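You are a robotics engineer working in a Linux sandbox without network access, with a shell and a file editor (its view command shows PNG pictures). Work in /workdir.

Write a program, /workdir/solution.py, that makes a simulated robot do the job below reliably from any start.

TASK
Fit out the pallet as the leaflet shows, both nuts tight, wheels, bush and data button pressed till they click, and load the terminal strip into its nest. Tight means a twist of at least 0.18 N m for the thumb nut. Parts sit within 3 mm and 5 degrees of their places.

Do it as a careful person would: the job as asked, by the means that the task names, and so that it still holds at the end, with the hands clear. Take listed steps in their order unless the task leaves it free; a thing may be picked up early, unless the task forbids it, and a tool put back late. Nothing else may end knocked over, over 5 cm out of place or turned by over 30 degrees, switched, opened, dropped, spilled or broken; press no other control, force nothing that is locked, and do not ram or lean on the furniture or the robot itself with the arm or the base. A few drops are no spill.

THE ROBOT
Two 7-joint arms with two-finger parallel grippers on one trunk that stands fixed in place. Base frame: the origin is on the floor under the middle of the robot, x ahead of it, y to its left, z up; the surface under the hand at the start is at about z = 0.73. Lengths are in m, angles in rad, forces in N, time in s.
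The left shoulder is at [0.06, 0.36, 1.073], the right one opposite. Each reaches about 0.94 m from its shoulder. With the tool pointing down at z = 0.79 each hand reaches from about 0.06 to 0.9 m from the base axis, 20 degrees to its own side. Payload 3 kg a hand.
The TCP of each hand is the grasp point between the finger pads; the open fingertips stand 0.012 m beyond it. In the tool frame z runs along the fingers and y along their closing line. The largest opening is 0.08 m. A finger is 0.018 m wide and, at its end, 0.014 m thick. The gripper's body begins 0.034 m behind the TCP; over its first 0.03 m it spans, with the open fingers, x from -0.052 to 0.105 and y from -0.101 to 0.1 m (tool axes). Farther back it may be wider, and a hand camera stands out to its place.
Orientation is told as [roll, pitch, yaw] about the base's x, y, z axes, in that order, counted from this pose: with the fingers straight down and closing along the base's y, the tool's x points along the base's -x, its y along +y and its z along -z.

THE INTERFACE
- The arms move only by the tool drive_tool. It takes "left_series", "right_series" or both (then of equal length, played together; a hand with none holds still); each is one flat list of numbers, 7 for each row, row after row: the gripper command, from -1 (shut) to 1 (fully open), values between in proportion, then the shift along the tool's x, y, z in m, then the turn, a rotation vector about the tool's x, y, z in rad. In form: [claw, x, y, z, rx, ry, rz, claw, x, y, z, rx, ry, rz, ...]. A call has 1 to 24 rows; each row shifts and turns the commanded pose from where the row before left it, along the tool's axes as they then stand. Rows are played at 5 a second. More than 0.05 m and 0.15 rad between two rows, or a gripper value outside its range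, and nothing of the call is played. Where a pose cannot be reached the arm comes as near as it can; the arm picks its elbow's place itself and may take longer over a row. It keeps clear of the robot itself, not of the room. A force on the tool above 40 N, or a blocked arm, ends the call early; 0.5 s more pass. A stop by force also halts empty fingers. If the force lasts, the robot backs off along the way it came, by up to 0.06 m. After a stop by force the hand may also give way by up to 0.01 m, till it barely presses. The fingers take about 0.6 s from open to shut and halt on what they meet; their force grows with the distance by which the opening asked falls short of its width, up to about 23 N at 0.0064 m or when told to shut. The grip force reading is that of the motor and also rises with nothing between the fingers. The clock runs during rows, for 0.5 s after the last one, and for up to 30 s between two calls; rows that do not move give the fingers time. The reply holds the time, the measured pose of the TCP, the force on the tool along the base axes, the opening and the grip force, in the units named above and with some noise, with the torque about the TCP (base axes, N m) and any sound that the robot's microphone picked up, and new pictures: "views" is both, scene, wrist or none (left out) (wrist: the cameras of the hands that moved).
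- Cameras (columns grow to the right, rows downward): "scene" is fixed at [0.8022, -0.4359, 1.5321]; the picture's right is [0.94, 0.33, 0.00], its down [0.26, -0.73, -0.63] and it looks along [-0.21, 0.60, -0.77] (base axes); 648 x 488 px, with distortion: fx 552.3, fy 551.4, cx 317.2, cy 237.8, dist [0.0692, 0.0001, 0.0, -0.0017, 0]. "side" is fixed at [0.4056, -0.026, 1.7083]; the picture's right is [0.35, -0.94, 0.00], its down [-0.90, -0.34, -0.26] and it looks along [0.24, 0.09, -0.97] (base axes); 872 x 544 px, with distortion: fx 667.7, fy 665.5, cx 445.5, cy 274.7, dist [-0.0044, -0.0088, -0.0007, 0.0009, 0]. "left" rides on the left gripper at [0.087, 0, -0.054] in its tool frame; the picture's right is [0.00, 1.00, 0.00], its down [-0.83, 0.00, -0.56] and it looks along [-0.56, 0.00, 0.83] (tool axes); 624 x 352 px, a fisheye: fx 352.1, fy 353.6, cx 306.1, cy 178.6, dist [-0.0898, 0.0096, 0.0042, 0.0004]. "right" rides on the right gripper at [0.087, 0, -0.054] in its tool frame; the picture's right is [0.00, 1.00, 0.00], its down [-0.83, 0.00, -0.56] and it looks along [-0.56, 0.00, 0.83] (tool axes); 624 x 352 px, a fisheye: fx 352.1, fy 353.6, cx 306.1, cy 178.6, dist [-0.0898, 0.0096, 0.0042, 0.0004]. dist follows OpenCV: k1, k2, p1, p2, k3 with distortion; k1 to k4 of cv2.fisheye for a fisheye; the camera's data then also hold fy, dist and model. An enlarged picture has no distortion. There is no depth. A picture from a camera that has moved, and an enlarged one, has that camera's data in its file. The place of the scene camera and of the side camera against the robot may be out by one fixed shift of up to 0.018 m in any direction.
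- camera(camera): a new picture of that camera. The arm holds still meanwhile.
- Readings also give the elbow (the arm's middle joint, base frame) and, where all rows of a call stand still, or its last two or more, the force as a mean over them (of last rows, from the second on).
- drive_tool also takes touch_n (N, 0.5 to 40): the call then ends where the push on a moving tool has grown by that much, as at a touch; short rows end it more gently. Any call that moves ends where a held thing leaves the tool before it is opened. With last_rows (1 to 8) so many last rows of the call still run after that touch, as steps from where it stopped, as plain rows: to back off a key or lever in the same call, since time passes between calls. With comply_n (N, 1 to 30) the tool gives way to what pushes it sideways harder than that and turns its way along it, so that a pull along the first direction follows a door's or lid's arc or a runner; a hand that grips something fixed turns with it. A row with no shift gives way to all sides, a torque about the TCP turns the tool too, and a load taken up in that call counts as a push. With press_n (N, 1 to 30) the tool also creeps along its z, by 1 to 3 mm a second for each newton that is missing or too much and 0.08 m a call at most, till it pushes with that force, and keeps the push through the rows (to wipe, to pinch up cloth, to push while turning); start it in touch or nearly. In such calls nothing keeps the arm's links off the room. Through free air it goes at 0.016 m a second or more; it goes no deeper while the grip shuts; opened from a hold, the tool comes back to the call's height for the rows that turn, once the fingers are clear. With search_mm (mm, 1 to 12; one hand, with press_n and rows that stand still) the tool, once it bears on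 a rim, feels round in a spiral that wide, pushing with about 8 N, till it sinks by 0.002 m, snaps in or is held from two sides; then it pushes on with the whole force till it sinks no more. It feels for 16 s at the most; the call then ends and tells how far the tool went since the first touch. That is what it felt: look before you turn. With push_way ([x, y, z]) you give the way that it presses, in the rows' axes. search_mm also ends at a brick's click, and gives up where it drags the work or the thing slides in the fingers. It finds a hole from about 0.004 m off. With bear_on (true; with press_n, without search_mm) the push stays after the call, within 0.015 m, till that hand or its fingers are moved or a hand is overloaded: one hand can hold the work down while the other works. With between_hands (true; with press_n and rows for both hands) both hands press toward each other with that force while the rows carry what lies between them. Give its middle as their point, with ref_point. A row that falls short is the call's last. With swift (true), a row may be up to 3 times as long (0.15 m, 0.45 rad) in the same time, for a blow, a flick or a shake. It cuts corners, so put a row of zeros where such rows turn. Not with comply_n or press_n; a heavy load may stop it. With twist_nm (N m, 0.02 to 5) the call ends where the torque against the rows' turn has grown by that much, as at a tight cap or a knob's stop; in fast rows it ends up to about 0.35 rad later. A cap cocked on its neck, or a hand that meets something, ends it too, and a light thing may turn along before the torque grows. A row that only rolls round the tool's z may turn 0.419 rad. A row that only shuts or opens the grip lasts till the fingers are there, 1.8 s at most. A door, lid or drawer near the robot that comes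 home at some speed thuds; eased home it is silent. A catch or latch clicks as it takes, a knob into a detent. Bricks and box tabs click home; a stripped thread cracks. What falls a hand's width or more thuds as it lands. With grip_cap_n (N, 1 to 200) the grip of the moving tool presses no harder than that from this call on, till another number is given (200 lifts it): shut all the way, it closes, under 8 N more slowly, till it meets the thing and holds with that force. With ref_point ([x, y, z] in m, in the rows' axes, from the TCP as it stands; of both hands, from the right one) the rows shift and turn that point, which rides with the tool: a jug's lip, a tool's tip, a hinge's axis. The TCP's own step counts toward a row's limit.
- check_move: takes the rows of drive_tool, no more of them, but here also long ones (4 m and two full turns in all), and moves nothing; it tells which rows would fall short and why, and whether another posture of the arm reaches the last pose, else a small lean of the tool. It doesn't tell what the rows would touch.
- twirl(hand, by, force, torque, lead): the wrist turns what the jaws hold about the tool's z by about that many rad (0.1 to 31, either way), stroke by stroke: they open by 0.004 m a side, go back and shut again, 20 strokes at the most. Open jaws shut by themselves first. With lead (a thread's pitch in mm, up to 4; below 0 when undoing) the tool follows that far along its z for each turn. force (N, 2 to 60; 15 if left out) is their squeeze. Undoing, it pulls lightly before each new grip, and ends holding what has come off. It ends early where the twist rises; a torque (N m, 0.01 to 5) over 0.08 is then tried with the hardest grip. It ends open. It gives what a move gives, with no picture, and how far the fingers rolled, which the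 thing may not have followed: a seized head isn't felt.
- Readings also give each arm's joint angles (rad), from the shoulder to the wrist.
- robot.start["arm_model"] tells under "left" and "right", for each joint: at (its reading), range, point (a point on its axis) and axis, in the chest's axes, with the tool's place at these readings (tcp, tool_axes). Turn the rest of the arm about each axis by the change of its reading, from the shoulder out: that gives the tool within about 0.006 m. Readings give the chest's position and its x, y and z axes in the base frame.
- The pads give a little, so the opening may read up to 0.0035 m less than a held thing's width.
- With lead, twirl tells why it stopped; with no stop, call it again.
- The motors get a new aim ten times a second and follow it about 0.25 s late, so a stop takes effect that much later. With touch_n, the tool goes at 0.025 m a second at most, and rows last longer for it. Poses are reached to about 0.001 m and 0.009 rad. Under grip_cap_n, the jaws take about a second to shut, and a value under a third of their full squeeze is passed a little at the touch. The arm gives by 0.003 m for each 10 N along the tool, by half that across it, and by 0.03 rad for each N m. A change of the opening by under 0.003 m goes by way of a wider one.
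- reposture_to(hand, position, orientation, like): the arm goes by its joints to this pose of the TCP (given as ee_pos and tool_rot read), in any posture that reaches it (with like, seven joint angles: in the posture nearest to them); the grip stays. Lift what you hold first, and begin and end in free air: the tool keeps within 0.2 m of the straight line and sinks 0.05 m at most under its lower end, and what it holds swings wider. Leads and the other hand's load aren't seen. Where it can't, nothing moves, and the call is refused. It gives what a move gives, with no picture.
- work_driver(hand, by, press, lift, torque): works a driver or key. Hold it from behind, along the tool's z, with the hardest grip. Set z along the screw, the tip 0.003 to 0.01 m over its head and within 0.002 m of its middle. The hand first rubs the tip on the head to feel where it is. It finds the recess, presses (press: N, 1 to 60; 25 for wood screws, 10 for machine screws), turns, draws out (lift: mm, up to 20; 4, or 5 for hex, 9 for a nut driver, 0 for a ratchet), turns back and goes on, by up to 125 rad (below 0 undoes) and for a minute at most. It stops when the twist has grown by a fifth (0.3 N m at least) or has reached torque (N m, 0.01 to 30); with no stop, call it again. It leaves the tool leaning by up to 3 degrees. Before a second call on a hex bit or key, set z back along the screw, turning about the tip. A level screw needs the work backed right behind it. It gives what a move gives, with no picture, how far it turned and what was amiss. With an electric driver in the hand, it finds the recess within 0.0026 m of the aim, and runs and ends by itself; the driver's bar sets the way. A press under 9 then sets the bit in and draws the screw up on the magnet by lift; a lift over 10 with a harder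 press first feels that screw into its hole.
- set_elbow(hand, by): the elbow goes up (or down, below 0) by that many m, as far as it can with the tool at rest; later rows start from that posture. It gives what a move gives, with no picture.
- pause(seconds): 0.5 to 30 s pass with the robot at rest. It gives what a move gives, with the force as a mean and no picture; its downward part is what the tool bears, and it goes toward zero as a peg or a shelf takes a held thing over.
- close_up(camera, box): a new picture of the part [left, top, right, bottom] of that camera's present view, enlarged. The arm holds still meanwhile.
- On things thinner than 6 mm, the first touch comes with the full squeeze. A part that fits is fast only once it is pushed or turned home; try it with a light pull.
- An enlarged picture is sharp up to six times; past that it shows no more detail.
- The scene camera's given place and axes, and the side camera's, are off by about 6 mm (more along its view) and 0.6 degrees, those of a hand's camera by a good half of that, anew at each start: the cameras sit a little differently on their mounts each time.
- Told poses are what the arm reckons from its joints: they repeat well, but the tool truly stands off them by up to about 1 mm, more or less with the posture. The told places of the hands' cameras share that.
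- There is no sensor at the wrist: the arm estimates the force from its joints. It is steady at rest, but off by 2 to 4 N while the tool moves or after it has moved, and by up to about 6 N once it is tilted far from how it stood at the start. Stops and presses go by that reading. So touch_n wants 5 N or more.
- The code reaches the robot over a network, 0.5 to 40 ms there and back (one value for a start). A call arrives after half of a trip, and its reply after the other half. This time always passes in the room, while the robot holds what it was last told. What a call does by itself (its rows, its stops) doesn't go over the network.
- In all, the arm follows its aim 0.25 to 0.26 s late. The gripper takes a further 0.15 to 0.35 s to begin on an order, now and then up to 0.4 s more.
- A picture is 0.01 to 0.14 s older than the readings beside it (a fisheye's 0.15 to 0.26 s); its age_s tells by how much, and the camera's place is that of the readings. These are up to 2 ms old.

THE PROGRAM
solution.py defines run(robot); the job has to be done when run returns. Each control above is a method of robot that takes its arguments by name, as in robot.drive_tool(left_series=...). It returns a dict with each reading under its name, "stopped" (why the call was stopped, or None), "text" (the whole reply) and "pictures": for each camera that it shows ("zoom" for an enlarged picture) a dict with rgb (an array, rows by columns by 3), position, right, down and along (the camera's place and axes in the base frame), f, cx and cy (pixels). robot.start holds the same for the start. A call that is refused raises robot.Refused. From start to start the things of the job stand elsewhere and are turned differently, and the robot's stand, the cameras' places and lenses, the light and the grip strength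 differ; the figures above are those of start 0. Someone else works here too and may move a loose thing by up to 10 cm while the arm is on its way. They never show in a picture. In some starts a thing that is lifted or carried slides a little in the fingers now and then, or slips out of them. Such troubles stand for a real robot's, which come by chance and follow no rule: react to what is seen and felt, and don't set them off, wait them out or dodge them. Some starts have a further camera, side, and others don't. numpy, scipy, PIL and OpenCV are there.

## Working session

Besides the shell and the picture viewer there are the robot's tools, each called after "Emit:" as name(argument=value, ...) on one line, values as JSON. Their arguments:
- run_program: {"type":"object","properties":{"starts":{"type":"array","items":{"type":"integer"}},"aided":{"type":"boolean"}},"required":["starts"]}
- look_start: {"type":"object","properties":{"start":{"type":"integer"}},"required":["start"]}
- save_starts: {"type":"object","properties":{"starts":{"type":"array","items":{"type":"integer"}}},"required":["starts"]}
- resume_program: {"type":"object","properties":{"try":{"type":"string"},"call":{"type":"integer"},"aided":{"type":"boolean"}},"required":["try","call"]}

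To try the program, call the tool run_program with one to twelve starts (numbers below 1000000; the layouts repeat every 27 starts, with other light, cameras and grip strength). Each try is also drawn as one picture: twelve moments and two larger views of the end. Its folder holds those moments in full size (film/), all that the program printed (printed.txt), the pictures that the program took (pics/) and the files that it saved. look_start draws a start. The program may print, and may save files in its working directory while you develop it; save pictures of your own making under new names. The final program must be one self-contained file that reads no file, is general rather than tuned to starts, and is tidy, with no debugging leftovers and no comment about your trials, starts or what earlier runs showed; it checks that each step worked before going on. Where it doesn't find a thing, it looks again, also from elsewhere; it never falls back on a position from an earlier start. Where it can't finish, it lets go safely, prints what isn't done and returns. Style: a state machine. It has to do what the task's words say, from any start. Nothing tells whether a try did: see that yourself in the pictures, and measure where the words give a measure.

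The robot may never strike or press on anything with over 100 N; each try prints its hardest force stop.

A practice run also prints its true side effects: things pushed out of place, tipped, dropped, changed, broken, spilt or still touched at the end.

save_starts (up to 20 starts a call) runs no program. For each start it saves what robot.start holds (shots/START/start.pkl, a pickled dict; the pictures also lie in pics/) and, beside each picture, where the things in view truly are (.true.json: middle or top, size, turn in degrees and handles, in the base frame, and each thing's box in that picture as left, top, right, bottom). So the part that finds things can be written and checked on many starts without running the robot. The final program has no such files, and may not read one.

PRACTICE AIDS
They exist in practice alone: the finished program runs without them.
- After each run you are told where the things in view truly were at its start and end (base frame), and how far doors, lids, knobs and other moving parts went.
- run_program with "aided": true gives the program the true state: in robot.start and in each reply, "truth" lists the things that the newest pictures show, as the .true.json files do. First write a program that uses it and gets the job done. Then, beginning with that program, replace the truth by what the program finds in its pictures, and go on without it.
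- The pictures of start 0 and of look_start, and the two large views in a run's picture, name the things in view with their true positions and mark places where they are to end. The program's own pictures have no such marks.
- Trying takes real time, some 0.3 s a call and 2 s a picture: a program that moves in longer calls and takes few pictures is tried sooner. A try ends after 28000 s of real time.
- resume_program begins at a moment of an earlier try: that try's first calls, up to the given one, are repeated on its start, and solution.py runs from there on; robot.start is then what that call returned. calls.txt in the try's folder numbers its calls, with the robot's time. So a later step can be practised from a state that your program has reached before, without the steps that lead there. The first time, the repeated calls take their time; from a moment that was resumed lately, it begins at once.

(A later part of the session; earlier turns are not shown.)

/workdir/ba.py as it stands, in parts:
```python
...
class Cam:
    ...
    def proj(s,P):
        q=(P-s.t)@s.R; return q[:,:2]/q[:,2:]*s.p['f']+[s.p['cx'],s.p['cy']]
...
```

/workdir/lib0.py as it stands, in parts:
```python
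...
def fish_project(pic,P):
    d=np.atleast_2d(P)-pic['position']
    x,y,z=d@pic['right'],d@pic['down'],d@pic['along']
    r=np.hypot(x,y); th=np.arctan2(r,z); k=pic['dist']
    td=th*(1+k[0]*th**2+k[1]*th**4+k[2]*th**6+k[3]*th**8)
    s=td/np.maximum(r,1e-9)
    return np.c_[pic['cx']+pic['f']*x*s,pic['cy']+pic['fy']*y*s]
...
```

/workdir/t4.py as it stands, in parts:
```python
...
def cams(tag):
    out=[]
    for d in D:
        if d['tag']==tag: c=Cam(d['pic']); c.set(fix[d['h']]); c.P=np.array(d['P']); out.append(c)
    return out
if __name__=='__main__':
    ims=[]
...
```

View /workdir/v/a.png

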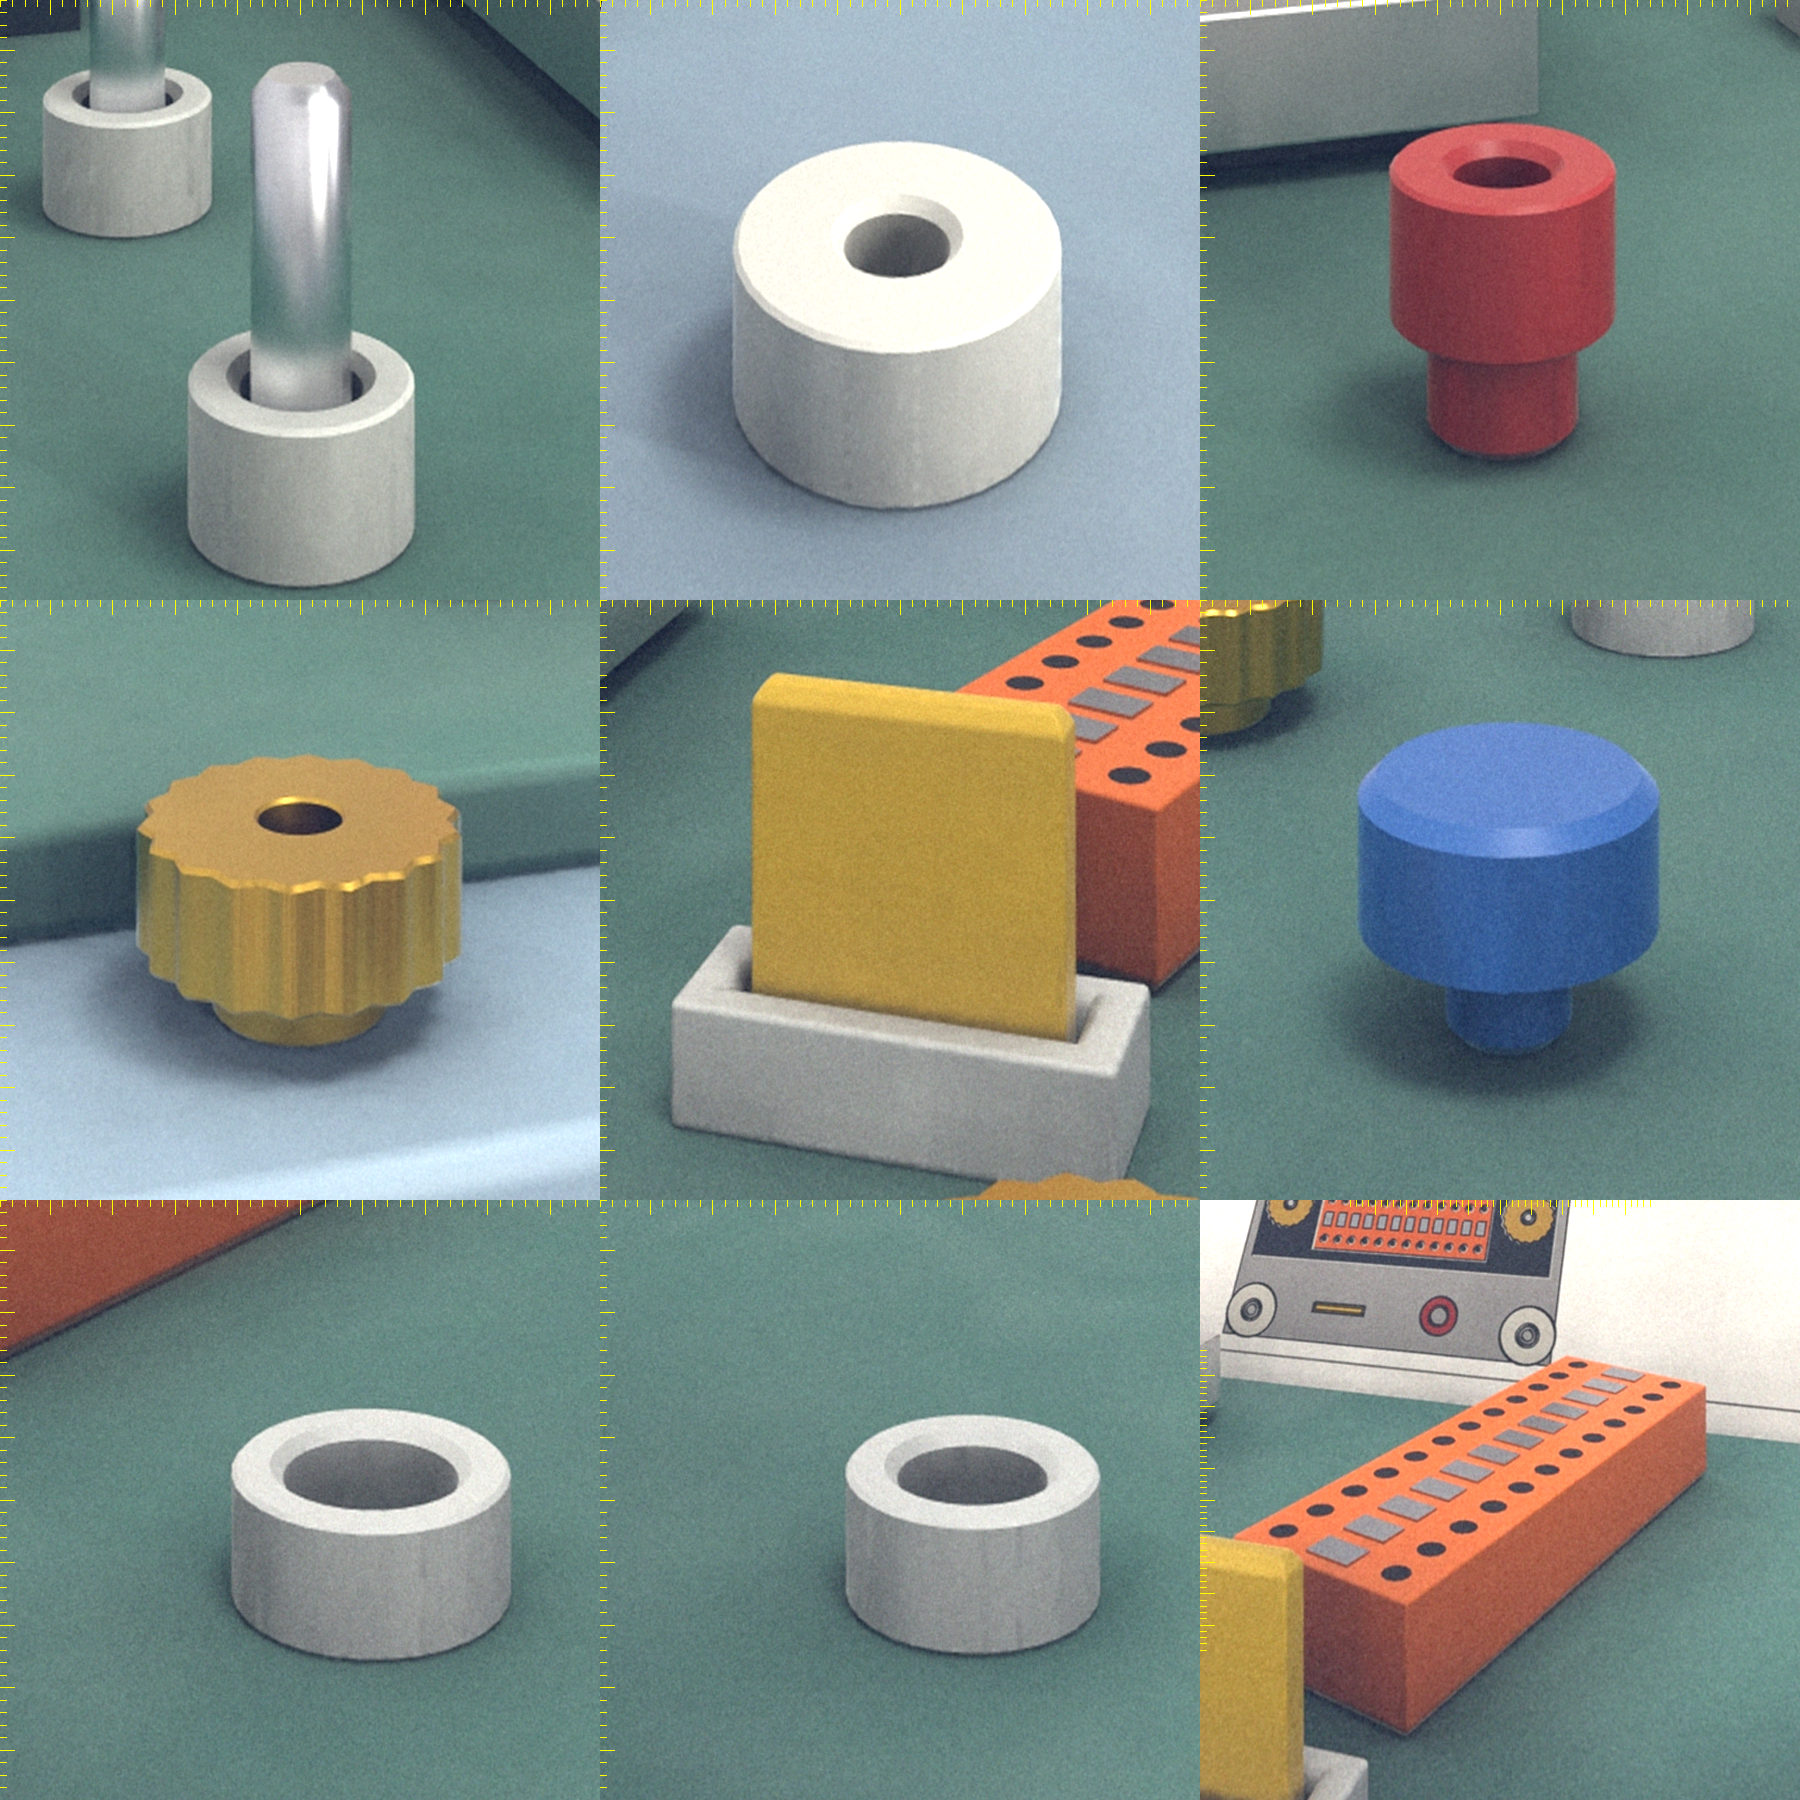

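```bash
cd /workdir; cat > t5.py <<'E'
from t4 import *
ims=[]
for tag,z,yaw,i in (('nest',0.7565,0,0),('nest',0.7565,0,1),('strip',0.7565,np.radians(-17+90),0)):
    c=cams(tag)[i]; P=c.P.copy(); P[2]=z; res=0.0001
    ex=np.array([np.cos(yaw),np.sin(yaw),0]); ey=np.array([-ex[1],ex[0],0])
    gx=(np.arange(640)-320)*res; gy=(np.arange(1700)-850)*res
    X=P-gy[None,:,None]*ey-gx[:,None,None]*ex
    uv=c.proj(X.reshape(-1,3)).reshape(640,1700,2).astype('f4')
    im=cv2.convertScaleAbs(cv2.remap(c.p['rgb'],uv[...,0],uv[...,1],cv2.INTER_CUBIC),alpha=3 if tag=='nest' else 1.5)
    ims.append(im)
cv2.imwrite('v/a.png',np.vstack(ims)[:,:,::-1])
E
python3 t5.py
```

```text
(no output)
```

View /workdir/v/a.png

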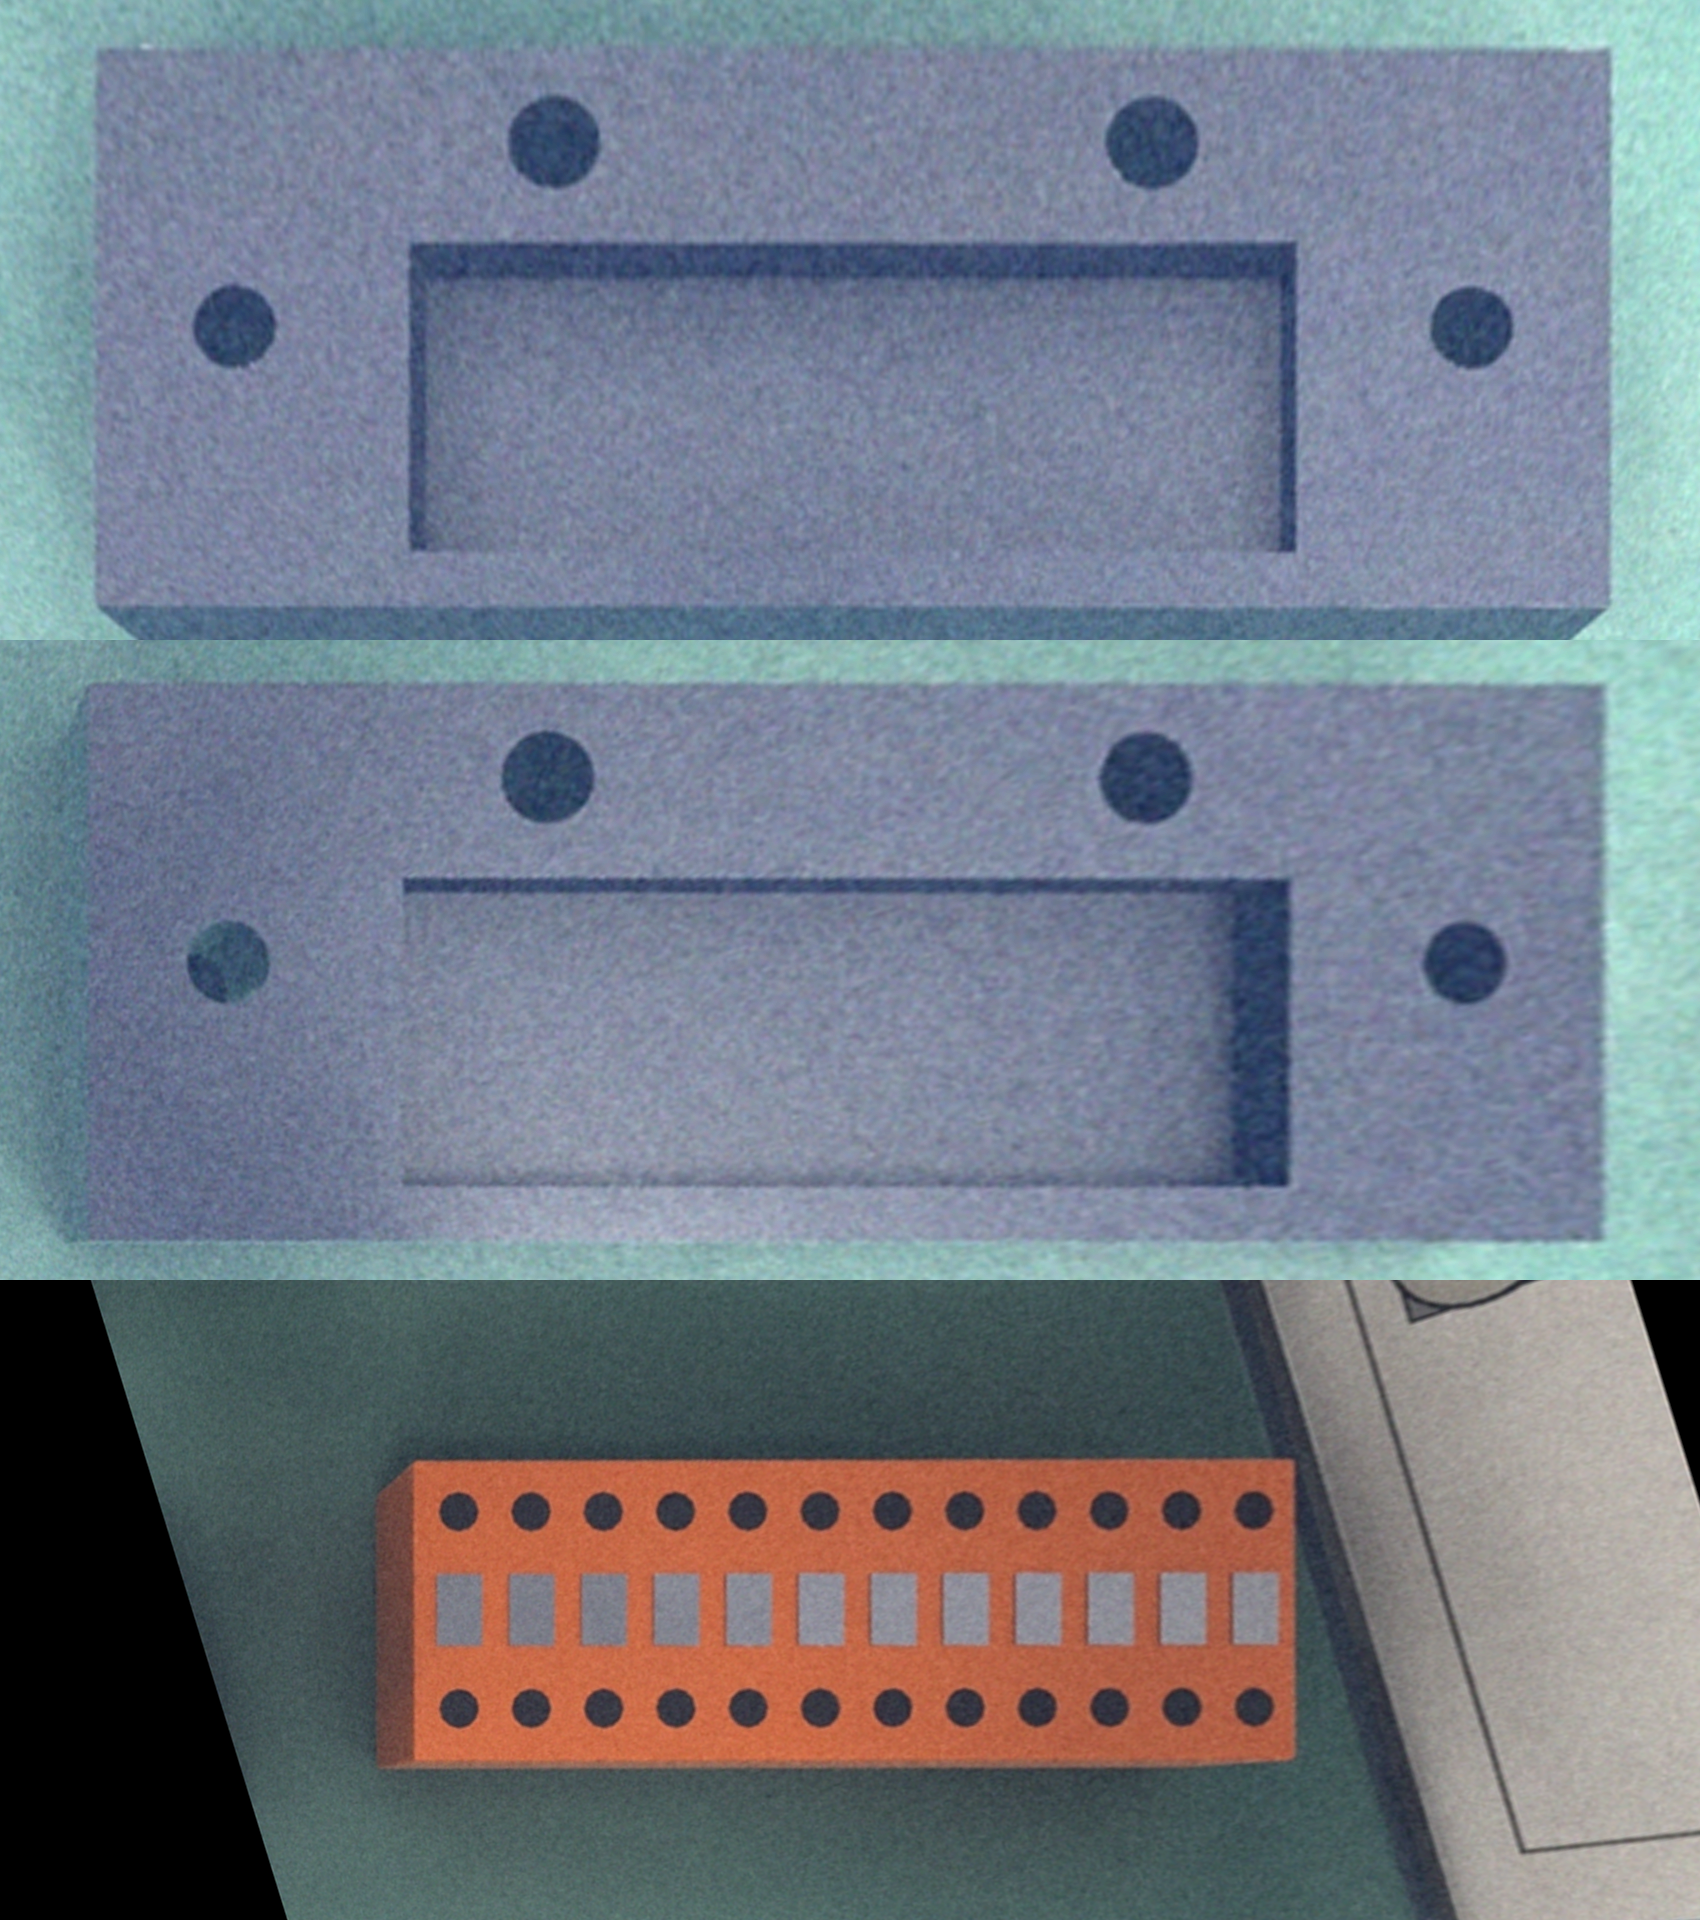

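```bash
mkdir -p /workdir/src; cd /workdir; cat > src/a_geometry.py <<'E'
import itertools
import math

import cv2
import numpy as np
from scipy.ndimage import gaussian_filter1d
from scipy.spatial.transform import Rotation

MM = 0.001
DEG = math.pi / 180
UP = np.array([0.0, 0.0, 1.0])
HANDS = ("left", "right")


# ---------------------------------------------------------------- rigid poses

def turn(vector):
    """Rotation matrix of a rotation vector."""
    return cv2.Rodrigues(np.asarray(vector, float))[0]


def turn_vector(rotation):
    return Rotation.from_matrix(rotation).as_rotvec()


def about_x(angle):
    return turn([angle, 0, 0])


def about_y(angle):
    return turn([0, angle, 0])


def about_z(angle):
    return turn([0, 0, angle])


def pose(position=(0, 0, 0), rotation=None):
    matrix = np.eye(4)
    matrix[:3, 3] = position
    if rotation is not None:
        matrix[:3, :3] = rotation
    return matrix


def inverse(p):
    return pose(-p[:3, :3].T @ p[:3, 3], p[:3, :3].T)


def apply(p, points):
    return np.asarray(points) @ p[:3, :3].T + p[:3, 3]


def shifted(p, vector):
    return pose(p[:3, 3] + vector, p[:3, :3])


def raised(p, height):
    return shifted(p, height * UP)


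def unit(vector):
    return vector / (np.linalg.norm(vector, axis=-1, keepdims=True) + 1e-12)


def wrap(angle):
    return (angle + math.pi) % (2 * math.pi) - math.pi


def yaw_of(p):
    return math.atan2(p[1, 0], p[0, 0])


def angle_between(a, b):
    return math.acos(np.clip(unit(a) @ unit(b), -1, 1))


def swing(a, b):
    """Smallest rotation that takes direction a to direction b."""
    axis = np.cross(a, b)
    if np.linalg.norm(axis) < 1e-9:
        axis = np.cross(a, [1, 0, 0] if abs(a[0]) < 0.9 else [0, 1, 0])
    return turn(unit(axis) * angle_between(a, b))


def distance(p, q):
    return float(np.linalg.norm(p[:3, 3] - q[:3, 3]))


TOOL_DOWN = np.diag([-1.0, 1.0, -1.0])


def tool_rotation(yaw, lean=0.0):
    """Fingers down, turned by yaw; a positive lean tips the hand toward its camera's side."""
    return about_z(yaw) @ about_y(-lean) @ TOOL_DOWN
E
cat > src/b_shapes.py <<'E'


# ---------------------------------------------------------------- models of the parts

class Shape:
    """A part as the edges that a camera sees and the solids that hide things. Built in mm."""

    def __init__(self, spacing):
        self.spacing = spacing
        self.edges = np.zeros((0, 4, 3))  # point, tangent and the normals of the two faces
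        self.walls = []                   # upright cylinders whose outline is an edge
        self.solids = []                  # (is round, middle, half size)

    def _add_edges(self, points, *directions):
        columns = [points * MM] + [np.broadcast_to(d, points.shape) for d in directions]
        self.edges = np.concatenate([self.edges, np.stack(columns, 1)])
        return self

    def ring(self, radius, z, at=(0, 0), faces=(90, 0)):
        """A level circle; its faces' normals rise by these angles from straight outward."""
        count = max(10, round(2 * math.pi * radius / min(self.spacing, 1.5)))
        angles = np.arange(count) * 2 * math.pi / count
        out = np.c_[np.cos(angles), np.sin(angles), np.zeros(count)]
        normals = [out * math.cos(a * DEG) + UP * math.sin(a * DEG) for a in faces]
        return self._add_edges(out * radius + [*at, z], np.cross(UP, out), *normals)

    def line(self, start, end, normal_a, normal_b):
        start, end = np.array(start, float), np.array(end, float)
        count = max(3, round(np.linalg.norm(end - start) / self.spacing))
        points = start + np.outer((np.arange(count) + 0.5) / count, end - start)
        return self._add_edges(points, unit(end - start), normal_a, normal_b)

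    def recess(self, middle, half, z):
        """The rim of a rectangular hole in a level face."""
        (x, y), (dx, dy) = middle, half
        for side in (-1, 1):
            self.line((x + side * dx, y - dy, z), (x + side * dx, y + dy, z), UP, UP)
            self.line((x - dx, y + side * dy, z), (x + dx, y + side * dy, z), UP, UP)
        return self

    def solid(self, is_round, middle, half):
        self.solids.append((is_round, np.array(middle) * MM, np.array(half) * MM))
        return self

    def cylinder(self, radius, bottom, top, at=(0, 0)):
        self.walls.append((np.array(at) * MM, radius * MM, bottom * MM, top * MM))
        return self.solid(True, (*at, (bottom + top) / 2), (radius, radius, (top - bottom) / 2))

    def block(self, half_x, half_y, bottom, top, foot=True):
        middle = np.array([0, 0, (bottom + top) / 2])
        half = np.array([half_x, half_y, (top - bottom) / 2])
        axes = np.eye(3)
        for along, (a, b) in enumerate(((1, 2), (0, 2), (0, 1))):
            for sa, sb in itertools.product((-1, 1), repeat=2):
                if foot or (b == 2 and sb > 0):
                    centre = middle + half * (sa * axes[a] + sb * axes[b])
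                    reach = half * axes[along]
                    self.line(centre - reach, centre + reach, sa * axes[a], sb * axes[b])
        return self.solid(False, middle, half)

    def seen_edges(self, eye):
        """Points and tangents of the edges that show from eye, all in the part's frame."""
        sight = eye - self.edges[:, 0]
        facing = np.maximum((sight * self.edges[:, 2]).sum(1), (sight * self.edges[:, 3]).sum(1))
        points, tangents = [self.edges[facing > 0, 0]], [self.edges[facing > 0, 1]]
        for at, radius, bottom, top in self.walls:
            offset = eye[:2] - at
            if np.linalg.norm(offset) > 2 * radius:
                bearing = math.atan2(offset[1], offset[0])
                spread = math.acos(radius / np.linalg.norm(offset))
                count = max(3, round((top - bottom) / (min(self.spacing, 1.5) * MM)))
                heights = bottom + (np.arange(count) + 0.5) / count * (top - bottom)
                for angle in (bearing - spread, bearing + spread):
                    foot = at + radius * np.array([math.cos(angle), math.sin(angle)])
                    points.append(np.c_[np.tile(foot, (count, 1)), heights])
                    tangents.append(np.tile(UP, (count, 1)))
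        points, tangents = np.vstack(points), np.vstack(tangents)
        shown = ~self.hides(points, eye, -0.15 * MM)
        return points[shown], tangents[shown]

    def hides(self, points, eye, margin):
        """Which sight lines from the points to eye cross a solid grown by margin."""
        ray = eye - points
        ray[np.abs(ray) < 1e-9] = 1e-9
        hidden = np.zeros(len(points), bool)
        for is_round, middle, half in self.solids:
            start, size = points - middle, half + margin
            low, high = (-size - start) / ray, (size - start) / ray
            enter = np.maximum(np.minimum(low, high).max(1), 0)
            leave = np.minimum(np.maximum(low, high).min(1), 1)
            if is_round:
                a = (ray[:, :2] ** 2).sum(1)
                b = (ray[:, :2] * start[:, :2]).sum(1)
                root = np.sqrt(np.maximum(b * b - a * ((start[:, :2] ** 2).sum(1) - size[0] ** 2), 0))
                enter, leave = np.maximum(enter, (-b - root) / a), np.minimum(leave, (root - b) / a)
            hidden |= leave > enter
        return hidden

    def hulls(self):
        """The corner points of each solid."""
        angles = np.arange(24) * 15 * DEG
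        circle = np.array([(math.cos(a), math.sin(a), z) for z in (-1, 1) for a in angles])
        cube = np.array(list(itertools.product((-1, 1), repeat=3)))
        return [middle + half * (circle if is_round else cube) for is_round, middle, half in self.solids]


# Places on the pallet in mm: x away from the robot, y to its left, z from the plate's top.
PLATE_HALF = (66, 81)
PLATE_THICKNESS = 17
DOWEL_HOLES = ((18.5, 30), (18.5, -30))
STUDS = ((0, 62), (0, -62))
POSTS = ((54, 69), (54, -69), (-54, 69), (-54, -69))
BUSH_HOLE = (-49.1, -26)
BUTTON_HOLE = (49, 0)
FLAG_SLOT = (-50, 24)
POCKET = (-7, 0)


def pallet_shape():
    shape = Shape(3).block(*PLATE_HALF, -PLATE_THICKNESS, 0, foot=False)
    shape.recess(FLAG_SLOT, (2.43, 13.5), 0).ring(6.5, 0, BUSH_HOLE).ring(5.25, 0, BUTTON_HOLE)
    for at in DOWEL_HOLES:
        shape.ring(4.27, 0, at)
    for at in POSTS:
        shape.cylinder(4, 1.5, 14, at).ring(2.8, 15.2, at).solid(True, (*at, 14.5), (3, 3, 0.6))
    for at in STUDS:
        shape.solid(True, (*at, 15), (3, 3, 15))
    return shape


def nest_shape():
    shape = Shape(2.5).block(28, 76, -8, 8).recess(POCKET, (15.5, 44.5), 8)
    for at in DOWEL_HOLES:
        shape.ring(4.6, 8, at, (90, 90)).ring(4.6, -8, at, (-90, -90))
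    for at in STUDS:
        shape.ring(4.15, 8, at, (90, 90)).ring(4.15, -8, at, (-90, -90))
    return shape


def strip_shape():
    shape = Shape(2).block(15, 44, -8, 8)
    for side, index in itertools.product((-1, 1), range(12)):
        shape.ring(1.9, 8.05, (side * 9.85, (index - 5.5) * 7.22), (90, 90))
    return shape


def dowel_shape():
    shape = Shape(1).cylinder(4, -16.6, 16.6)
    for end in (-1, 1):
        shape.ring(2.8, 18 * end, faces=(90 * end, 45 * end)).solid(True, (0, 0, 17.3 * end), (2.8, 2.8, 0.7))
    return shape


def wheel_shape():
    shape = Shape(1).cylinder(13, -5, 5)
    for end in (-1, 1):
        shape.ring(12.85, 5.85 * end, faces=(90 * end, 0)).ring(4.25, 5 * end, faces=(135 * end, 135 * end))
    return shape


def nut_shape():
    shape = Shape(1).cylinder(12.7, -5, 5).cylinder(7, -10, -5)
    shape.ring(12.5, 5).ring(12.5, -5, faces=(-90, 0)).ring(3.4, 5, faces=(90, 90))
    return shape.ring(7, -10, faces=(-90, 0)).ring(3.4, -10, faces=(-90, -90))


def bush_shape():
    shape = Shape(1).cylinder(9, -6, 5).cylinder(6, -14.3, -6)
    shape.ring(8.85, 5.85).ring(9, -6, faces=(-90, 0)).ring(4, 5, faces=(135, 135))
    return shape.ring(5.8, -14.6, faces=(-90, 0))


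def button_shape():
    shape = Shape(1).cylinder(12, -5.5, 4).cylinder(5, -13.8, -5.5)
    shape.ring(10.5, 5.5, faces=(90, 45)).ring(12, 4, faces=(45, 0)).ring(12, -5.5, faces=(-90, 0))
    return shape.ring(4.8, -14.1, faces=(-90, 0)).solid(True, (0, 0, 4.7), (10.5, 10.5, 0.8))


def flag_shape():
    return Shape(1).block(1.9, 12.9, -16.8, 16.8)
E
cat > src/c_vision.py <<'E'


# ---------------------------------------------------------------- pictures and model fitting

class View:
    """A picture with its camera, and the things known to stand in front of others in it."""

    def __init__(self, picture, correction=None):
        self.rgb = picture["rgb"]
        axes = np.column_stack([picture[key] for key in ("right", "down", "along")])
        self.told = pose(picture["position"], Rotation.from_matrix(axes).as_matrix())
        self.pose = self.told if correction is None else self.told @ correction
        self.focal = np.array([picture["f"], picture.get("fy", picture["f"])])
        self.centre = np.array([picture["cx"], picture["cy"]])
        self.size = np.array(self.rgb.shape[1::-1])
        self.lens = picture["dist"] if picture.get("model") == "fisheye" else None
        self.log = np.log(cv2.GaussianBlur(self.rgb.astype(np.float32), (0, 0), 0.7) + 12)
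        self.screens = []

    @property
    def eye(self):
        return self.pose[:3, 3]

    def project(self, points):
        return pixels_of(apply(inverse(self.pose), np.atleast_2d(points)), self.focal, self.centre, self.lens)

    def ray(self, pixel):
        flat = (np.asarray(pixel) - self.centre) / self.focal
        if self.lens is not None:
            flat = cv2.fisheye.undistortPoints(flat.reshape(1, 1, 2), np.eye(3), np.array(self.lens))[0, 0]
        return unit(self.pose[:3, :3] @ np.append(flat, 1))

    def on_level(self, pixel, height):
        ray = self.ray(pixel)
        return self.eye + ray * (height - self.eye[2]) / ray[2]

    def pixel_size(self, point):
        return np.linalg.norm(point - self.eye) / self.focal[0]

    def shows(self, points):
        """Which points are inside the picture and not behind a known thing."""
        pixels = self.project(points)
        shown = (pixels > 3).all(1) & (pixels < self.size - 4).all(1)
        for shape, where in self.screens:
            back = inverse(where)
            shown &= ~shape.hides(apply(back, points), apply(back, self.eye), 0.4 * MM)
        return shown

    def edge_samples(self, shape, where):
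        """The part's edges in view: their points in space, their pixels and their normals there."""
        points, tangents = shape.seen_edges(apply(inverse(where), self.eye))
        points, tangents = apply(where, points), tangents @ where[:3, :3].T
        shown = self.shows(points)
        points, tangents = points[shown], tangents[shown]
        pixels = self.project(points)
        along = unit(self.project(points + 0.1 * MM * tangents) - pixels)
        return points, pixels, np.c_[-along[:, 1], along[:, 0]]

    def slopes_across(self, pixels, normals, reach, blur):
        """Colour change per pixel along each normal, at the returned offsets."""
        step = max(0.5, blur / 2)
        count = math.ceil((reach + 2 * blur + 1) / step)
        offsets = np.arange(-count, count + 1) * step
        line = pixels[:, None] + normals[:, None] * offsets[:, None]
        along = np.c_[normals[:, 1], -normals[:, 0]][:, None]
        profile = sum(cv2.remap(self.log, (line + side * along).astype(np.float32), None, cv2.INTER_LINEAR,
                                borderMode=cv2.BORDER_REPLICATE) for side in (-3, -1.5, 0, 1.5, 3)) / 5
        slope = gaussian_filter1d(profile, blur / step, axis=1, order=1) / step
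        return offsets, np.linalg.norm(slope, axis=2)

    def nearest_edges(self, pixels, normals, reach):
        """For each pixel the offset of the best edge within reach, and that edge's clearness."""
        blur = max(0.8, reach / 8)
        offsets, slope = self.slopes_across(pixels, normals, reach, blur)
        inner = slope[:, 1:-1]
        peak = (inner >= slope[:, 2:]) & (inner >= slope[:, :-2]) & (np.abs(offsets[1:-1]) <= reach)
        best = np.argmax(peak * inner * np.exp(-(offsets[1:-1] / reach) ** 2), 1)
        rows = np.arange(len(pixels))
        before, top, after = (slope[rows, best + k] for k in range(3))
        fine = np.clip((before - after) / np.minimum(2 * (before - 2 * top + after), -1e-9), -0.5, 0.5)
        contrast = top * math.hypot(blur, 1.1)
        clearness = peak[rows, best] * np.clip((contrast - 0.025) / 0.045, 0, 1)
        return offsets[best + 1] + fine * (offsets[1] - offsets[0]), clearness


def pixels_of(local, focal, centre, lens):
    """Pixels of points given in a camera's frame; lens holds a fisheye's coefficients."""
    if lens is None:
        return local[:, :2] / np.maximum(local[:, 2:], 1e-3) * focal + centre
    radius = np.linalg.norm(local[:, :2], axis=1) + 1e-12
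    angle = np.arctan2(radius, local[:, 2])
    bent = angle * (1 + sum(k * angle ** (2 * i + 2) for i, k in enumerate(lens)))
    return local[:, :2] * (bent / radius)[:, None] * focal + centre


def edge_equations(view, shape, where, reach):
    """Linearised edge errors in m: their points, their gradients in space, their values, weights."""
    points, pixels, normals = view.edge_samples(shape, where)
    if len(points) == 0:
        return points, points, np.zeros(0), np.zeros(0)
    size = view.pixel_size(where[:3, 3])
    offsets, clearness = view.nearest_edges(pixels, normals, max(reach / size, 2))
    gradient = np.stack([((view.project(points + 1e-5 * axis) - pixels) * normals).sum(1) / 1e-5
                         for axis in np.eye(3)], 1)
    return points, gradient * size, offsets * size, clearness


def robust_solve(rows, errors, weights, scale, prior_rows, prior_errors):
    """Least squares that discounts errors beyond scale; the prior's rows are in standard deviations."""
    step = np.zeros(rows.shape[1])
    for widen in (3, 2, 1, 1):
        weight = weights / (1 + ((errors - rows @ step) / (scale * widen)) ** 2) / (3 * scale) ** 2
        normal = (rows.T * weight) @ rows + prior_rows.T @ prior_rows
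        step = np.linalg.solve(normal, (rows.T * weight) @ errors + prior_rows.T @ prior_errors)
    return step


def nudged(where, step):
    return pose(where[:3, 3] + step[:3], turn(step[3:]) @ where[:3, :3])


def difference(a, b):
    """Shift and turn, along the base axes, from pose b to pose a."""
    return np.r_[a[:3, 3] - b[:3, 3], turn_vector(a[:3, :3] @ b[:3, :3].T)]


def fit(shape, start, views, slack, reaches=(2, 1.2, 0.7, 0.4), axes=None, prior=None):
    """Refines a pose by the part's edges. slack is how far (mm, degrees) it may differ from the prior
    along and about the axes. Returns the pose and the share of its edges that were found."""
    prior = start if prior is None else prior
    axes = np.eye(3) if axes is None else axes
    prior_rows = np.kron(np.eye(2), axes.T) / (np.array(slack) * np.repeat([MM, DEG], 3))[:, None]
    where = start
    for reach in np.array(reaches) * MM:
        points, gradient, errors, weights = (
            np.concatenate(part) for part in zip(*(edge_equations(v, shape, where, reach) for v in views)))
        if weights.sum() < 8:
            return where, 0.0
        rows = np.c_[gradient, np.cross(points - where[:3, 3], gradient)]
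        pull = prior_rows @ difference(prior, where)
        where = nudged(where, robust_solve(rows, errors, weights, reach / 4, prior_rows, pull))
    return where, agreement(shape, where, views)


def agreement(shape, where, views):
    """The share of the part's edges that the pictures show where they should be."""
    found, total = 0.0, 0
    for view in views:
        tolerance = max(0.3 * MM, 0.9 * view.pixel_size(where[:3, 3]))
        _, _, errors, clearness = edge_equations(view, shape, where, 1.5 * tolerance)
        found += (clearness * (np.abs(errors) < tolerance)).sum()
        total += len(errors)
    return found / max(total, 20)


def calibrate(views, shape, start):
    """How a hand's camera truly sits, from pictures of one still part: (correction, part's pose)."""
    correction, where = np.eye(4), start
    spread = np.r_[[5 * MM] * 3, [0.6 * DEG] * 3, [30 * MM] * 3, [0.1 * DEG] * 2, 10 * DEG]
    for reach in np.array([5, 3, 2, 1.2, 0.8, 0.6, 0.6]) * MM:
        blocks = []
        for view in views:
            view.pose = view.told @ correction
            points, gradient, errors, weights = edge_equations(view, shape, where, reach)
            local, slope = apply(inverse(view.pose), points), gradient @ view.pose[:3, :3]
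            blocks.append(np.c_[-slope, -np.cross(local, slope), gradient,
                                np.cross(points - where[:3, 3], gradient), errors, weights])
        table = np.vstack(blocks)
        pull = np.r_[difference(np.eye(4), correction), difference(start, where)] / spread
        step = robust_solve(table[:, :12], table[:, 12], table[:, 13], reach / 3, np.diag(1 / spread), pull)
        correction = correction @ pose(step[:3], turn(step[3:6]))
        where = nudged(where, step[6:])
    for view in views:
        view.pose = view.told @ correction
    return correction, where
E
cat > dev.py <<'E'
"""development helpers: loads the src parts into one namespace"""
import glob,os
def load(upto='z'):
    src=''.join(open(f).read() for f in sorted(glob.glob('/workdir/src/*.py')) if os.path.basename(f)[0]<=upto)
    open('/workdir/built.py','w').write(src)
    return src
def overlay(view,items,scale=1,gain=1.4):
    import cv2,numpy as np
    im=cv2.convertScaleAbs(cv2.resize(view.rgb,None,fx=scale,fy=scale,interpolation=cv2.INTER_CUBIC),alpha=gain)
    cols=[(255,0,255),(0,255,255),(255,255,0),(0,255,0)]
    for k,(shape,where) in enumerate(items):
        _,px,_=view.edge_samples(shape,where)
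        for u in (px+.5)*scale-.5: cv2.circle(im,tuple(np.round(u*16).astype(int).tolist()),12,cols[k%4],-1,cv2.LINE_AA,4)
    return im
def sheet(ims,name,cols=3):
    import cv2,numpy as np
    H=max(i.shape[0] for i in ims); W=max(i.shape[1] for i in ims)
    ims=[np.pad(i,((0,H-i.shape[0]),(0,W-i.shape[1]),(0,0))) for i in ims]
    while len(ims)%cols: ims.append(ims[0]*0)
    cv2.imwrite(name,np.vstack([np.hstack(ims[i:i+cols]) for i in range(0,len(ims),cols)])[:,:,::-1])
if __name__=='__main__': load()
E
cat > t6.py <<'E'
import dev; dev.load()
from built import *
import pickle,time
np.set_printoptions(precision=2,suppress=True,linewidth=200)
D=pickle.load(open('runs/008_start0/cal.pkl','rb'))
C={}
for h in HANDS:
    for sel in (range(10),(0,1,3,4),(1,3,4,5),(1,3,4,6),(0,1,4)):
        V=[View(d['pic']) for d in D if d['h']==h and d['tag']=='pallet']; V=[V[i] for i in sel]
        t=time.time(); c,w=calibrate(V,pallet_shape(),pose([0.74,0.01,0.757])); C.setdefault(h,c)
        print(h,sel,V[0].told[:3,:3]@c[:3,3]*1e3 if 0 in sel else '',c[:3,3]*1e3,turn_vector(c[:3,:3])/DEG,w[:3,3]*1e3,turn_vector(w[:3,:3])/DEG,agreement(pallet_shape(),w,V),time.time()-t)
ims=[]
for tag,sh,dz,yaw in [('dowel',dowel_shape(),0,0),('nest',nest_shape(),0,0),('wheel',wheel_shape(),0,0),('bush',bush_shape(),0.005,0),('nut',nut_shape(),0.002,0),('flag',flag_shape(),0,0),('button',button_shape(),0.0045,0),('strip',strip_shape(),0,73)]:
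    ds=[d for d in D if d['tag']==tag]; V=[View(d['pic'],C[d['h']]) for d in ds]
    s=pose(ds[0]['P']+[0,0,dz],about_z(yaw*DEG)); rnd=tag not in('nest','flag','strip')
    t=time.time(); w,sc=fit(sh,s,V,[5,5,5,10,10,0.1 if rnd else 5],(2,1.5,1.2,0.7,0.4,0.4))
    print(tag,w[:3,3]*1e3,turn_vector(w[:3,:3])/DEG,sc,time.time()-t)
    for v in V:
        w1,sc=fit(sh,w,[v],[20,20,20,20,20,0.1 if rnd else 5],(0.7,0.4,0.4,0.4)); print('    ',difference(w1,w)*[1e3,1e3,1e3,57,57,57],round(sc,2))
    ims+=[dev.overlay(v,[(sh,w)]) for v in (V[0],V[2])]
dev.sheet(ims[:9],'v/a.png');dev.sheet(ims[9:],'v/b.png')
E
OMP_NUM_THREADS=1 python3 t6.py
```

```text
left range(0, 10) [ 2.16 -1.19 -1.97] [-1.19  0.67  2.84] [-0.01 -0.29  0.28] [740.03   9.7  757.83] [-0.05 -0.03 -0.16] 0.8613878 0.27539777755737305
left (0, 1, 3, 4) [ 2.23 -1.35 -1.49] [-1.34  1.    2.49] [-0.02 -0.25  0.24] [740.04   9.6  758.34] [-0.11 -0.03 -0.12] 0.8671684 0.10891294479370117
left (1, 3, 4, 5)  [-1.33  1.29  2.36] [ 0.05 -0.26  0.3 ] [739.98   9.59 758.41] [-0.04 -0.05 -0.17] 0.85646725 0.11237192153930664
left (1, 3, 4, 6)  [-1.76  0.75  3.13] [ 0.04 -0.14  0.1 ] [740.04   9.65 757.74] [-0.02  0.04  0.07] 0.82677484 0.10787606239318848
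left (0, 1, 4) [ 2.39 -0.88 -1.87] [-0.87  0.92  2.89] [ 0.04 -0.32  0.31] [740.21   9.74 757.89] [-0.04 -0.02 -0.21] 0.8664101 0.08020329475402832
right range(0, 10) [1.43 1.34 0.2 ] [1.34 1.3  0.64] [ 0.08 -0.03  0.26] [740.06   8.99 757.25] [-0.07 -0.12 -0.08] 0.84432155 0.276836633682251
right (0, 1, 3, 4) [ 1.63  2.12 -0.37] [2.12 1.14 1.22] [ 0.13 -0.21  0.36] [740.19   9.11 756.52] [-0.13 -0.05 -0.25] 0.86663675 0.10936975479125977
right (1, 3, 4, 5)  [2.65 0.73 0.97] [-0.02 -0.37  0.49] [740.2    9.04 756.75] [-0.07 -0.12 -0.43] 0.84858245 0.11962556838989258
right (1, 3, 4, 6)  [1.97 1.2  0.63] [ 0.02 -0.17  0.33] [740.2    9.11 757.26] [-0.04 -0.15 -0.2 ] 0.8641916 0.11944055557250977
right (0, 1, 4) [ 1.44  2.35 -0.21] [2.35 1.08 0.98] [ 0.07 -0.24  0.42] [740.09   9.17 756.75] [-0.06 -0.06 -0.31] 0.86834854 0.08565592765808105Traceback (most recent call last):
  File "/workdir/t6.py", line 15, in <module>
    s=pose(ds[0]['P']+[0,0,dz],about_z(yaw*DEG)); rnd=tag not in('nest','flag','strip')
  File "/workdir/built.py", line 40, in pose
    matrix[:3, 3] = position
    ~~~~~~^^^^^^^
ValueError: could not broadcast input array from shape (6,) into shape (3,)
```

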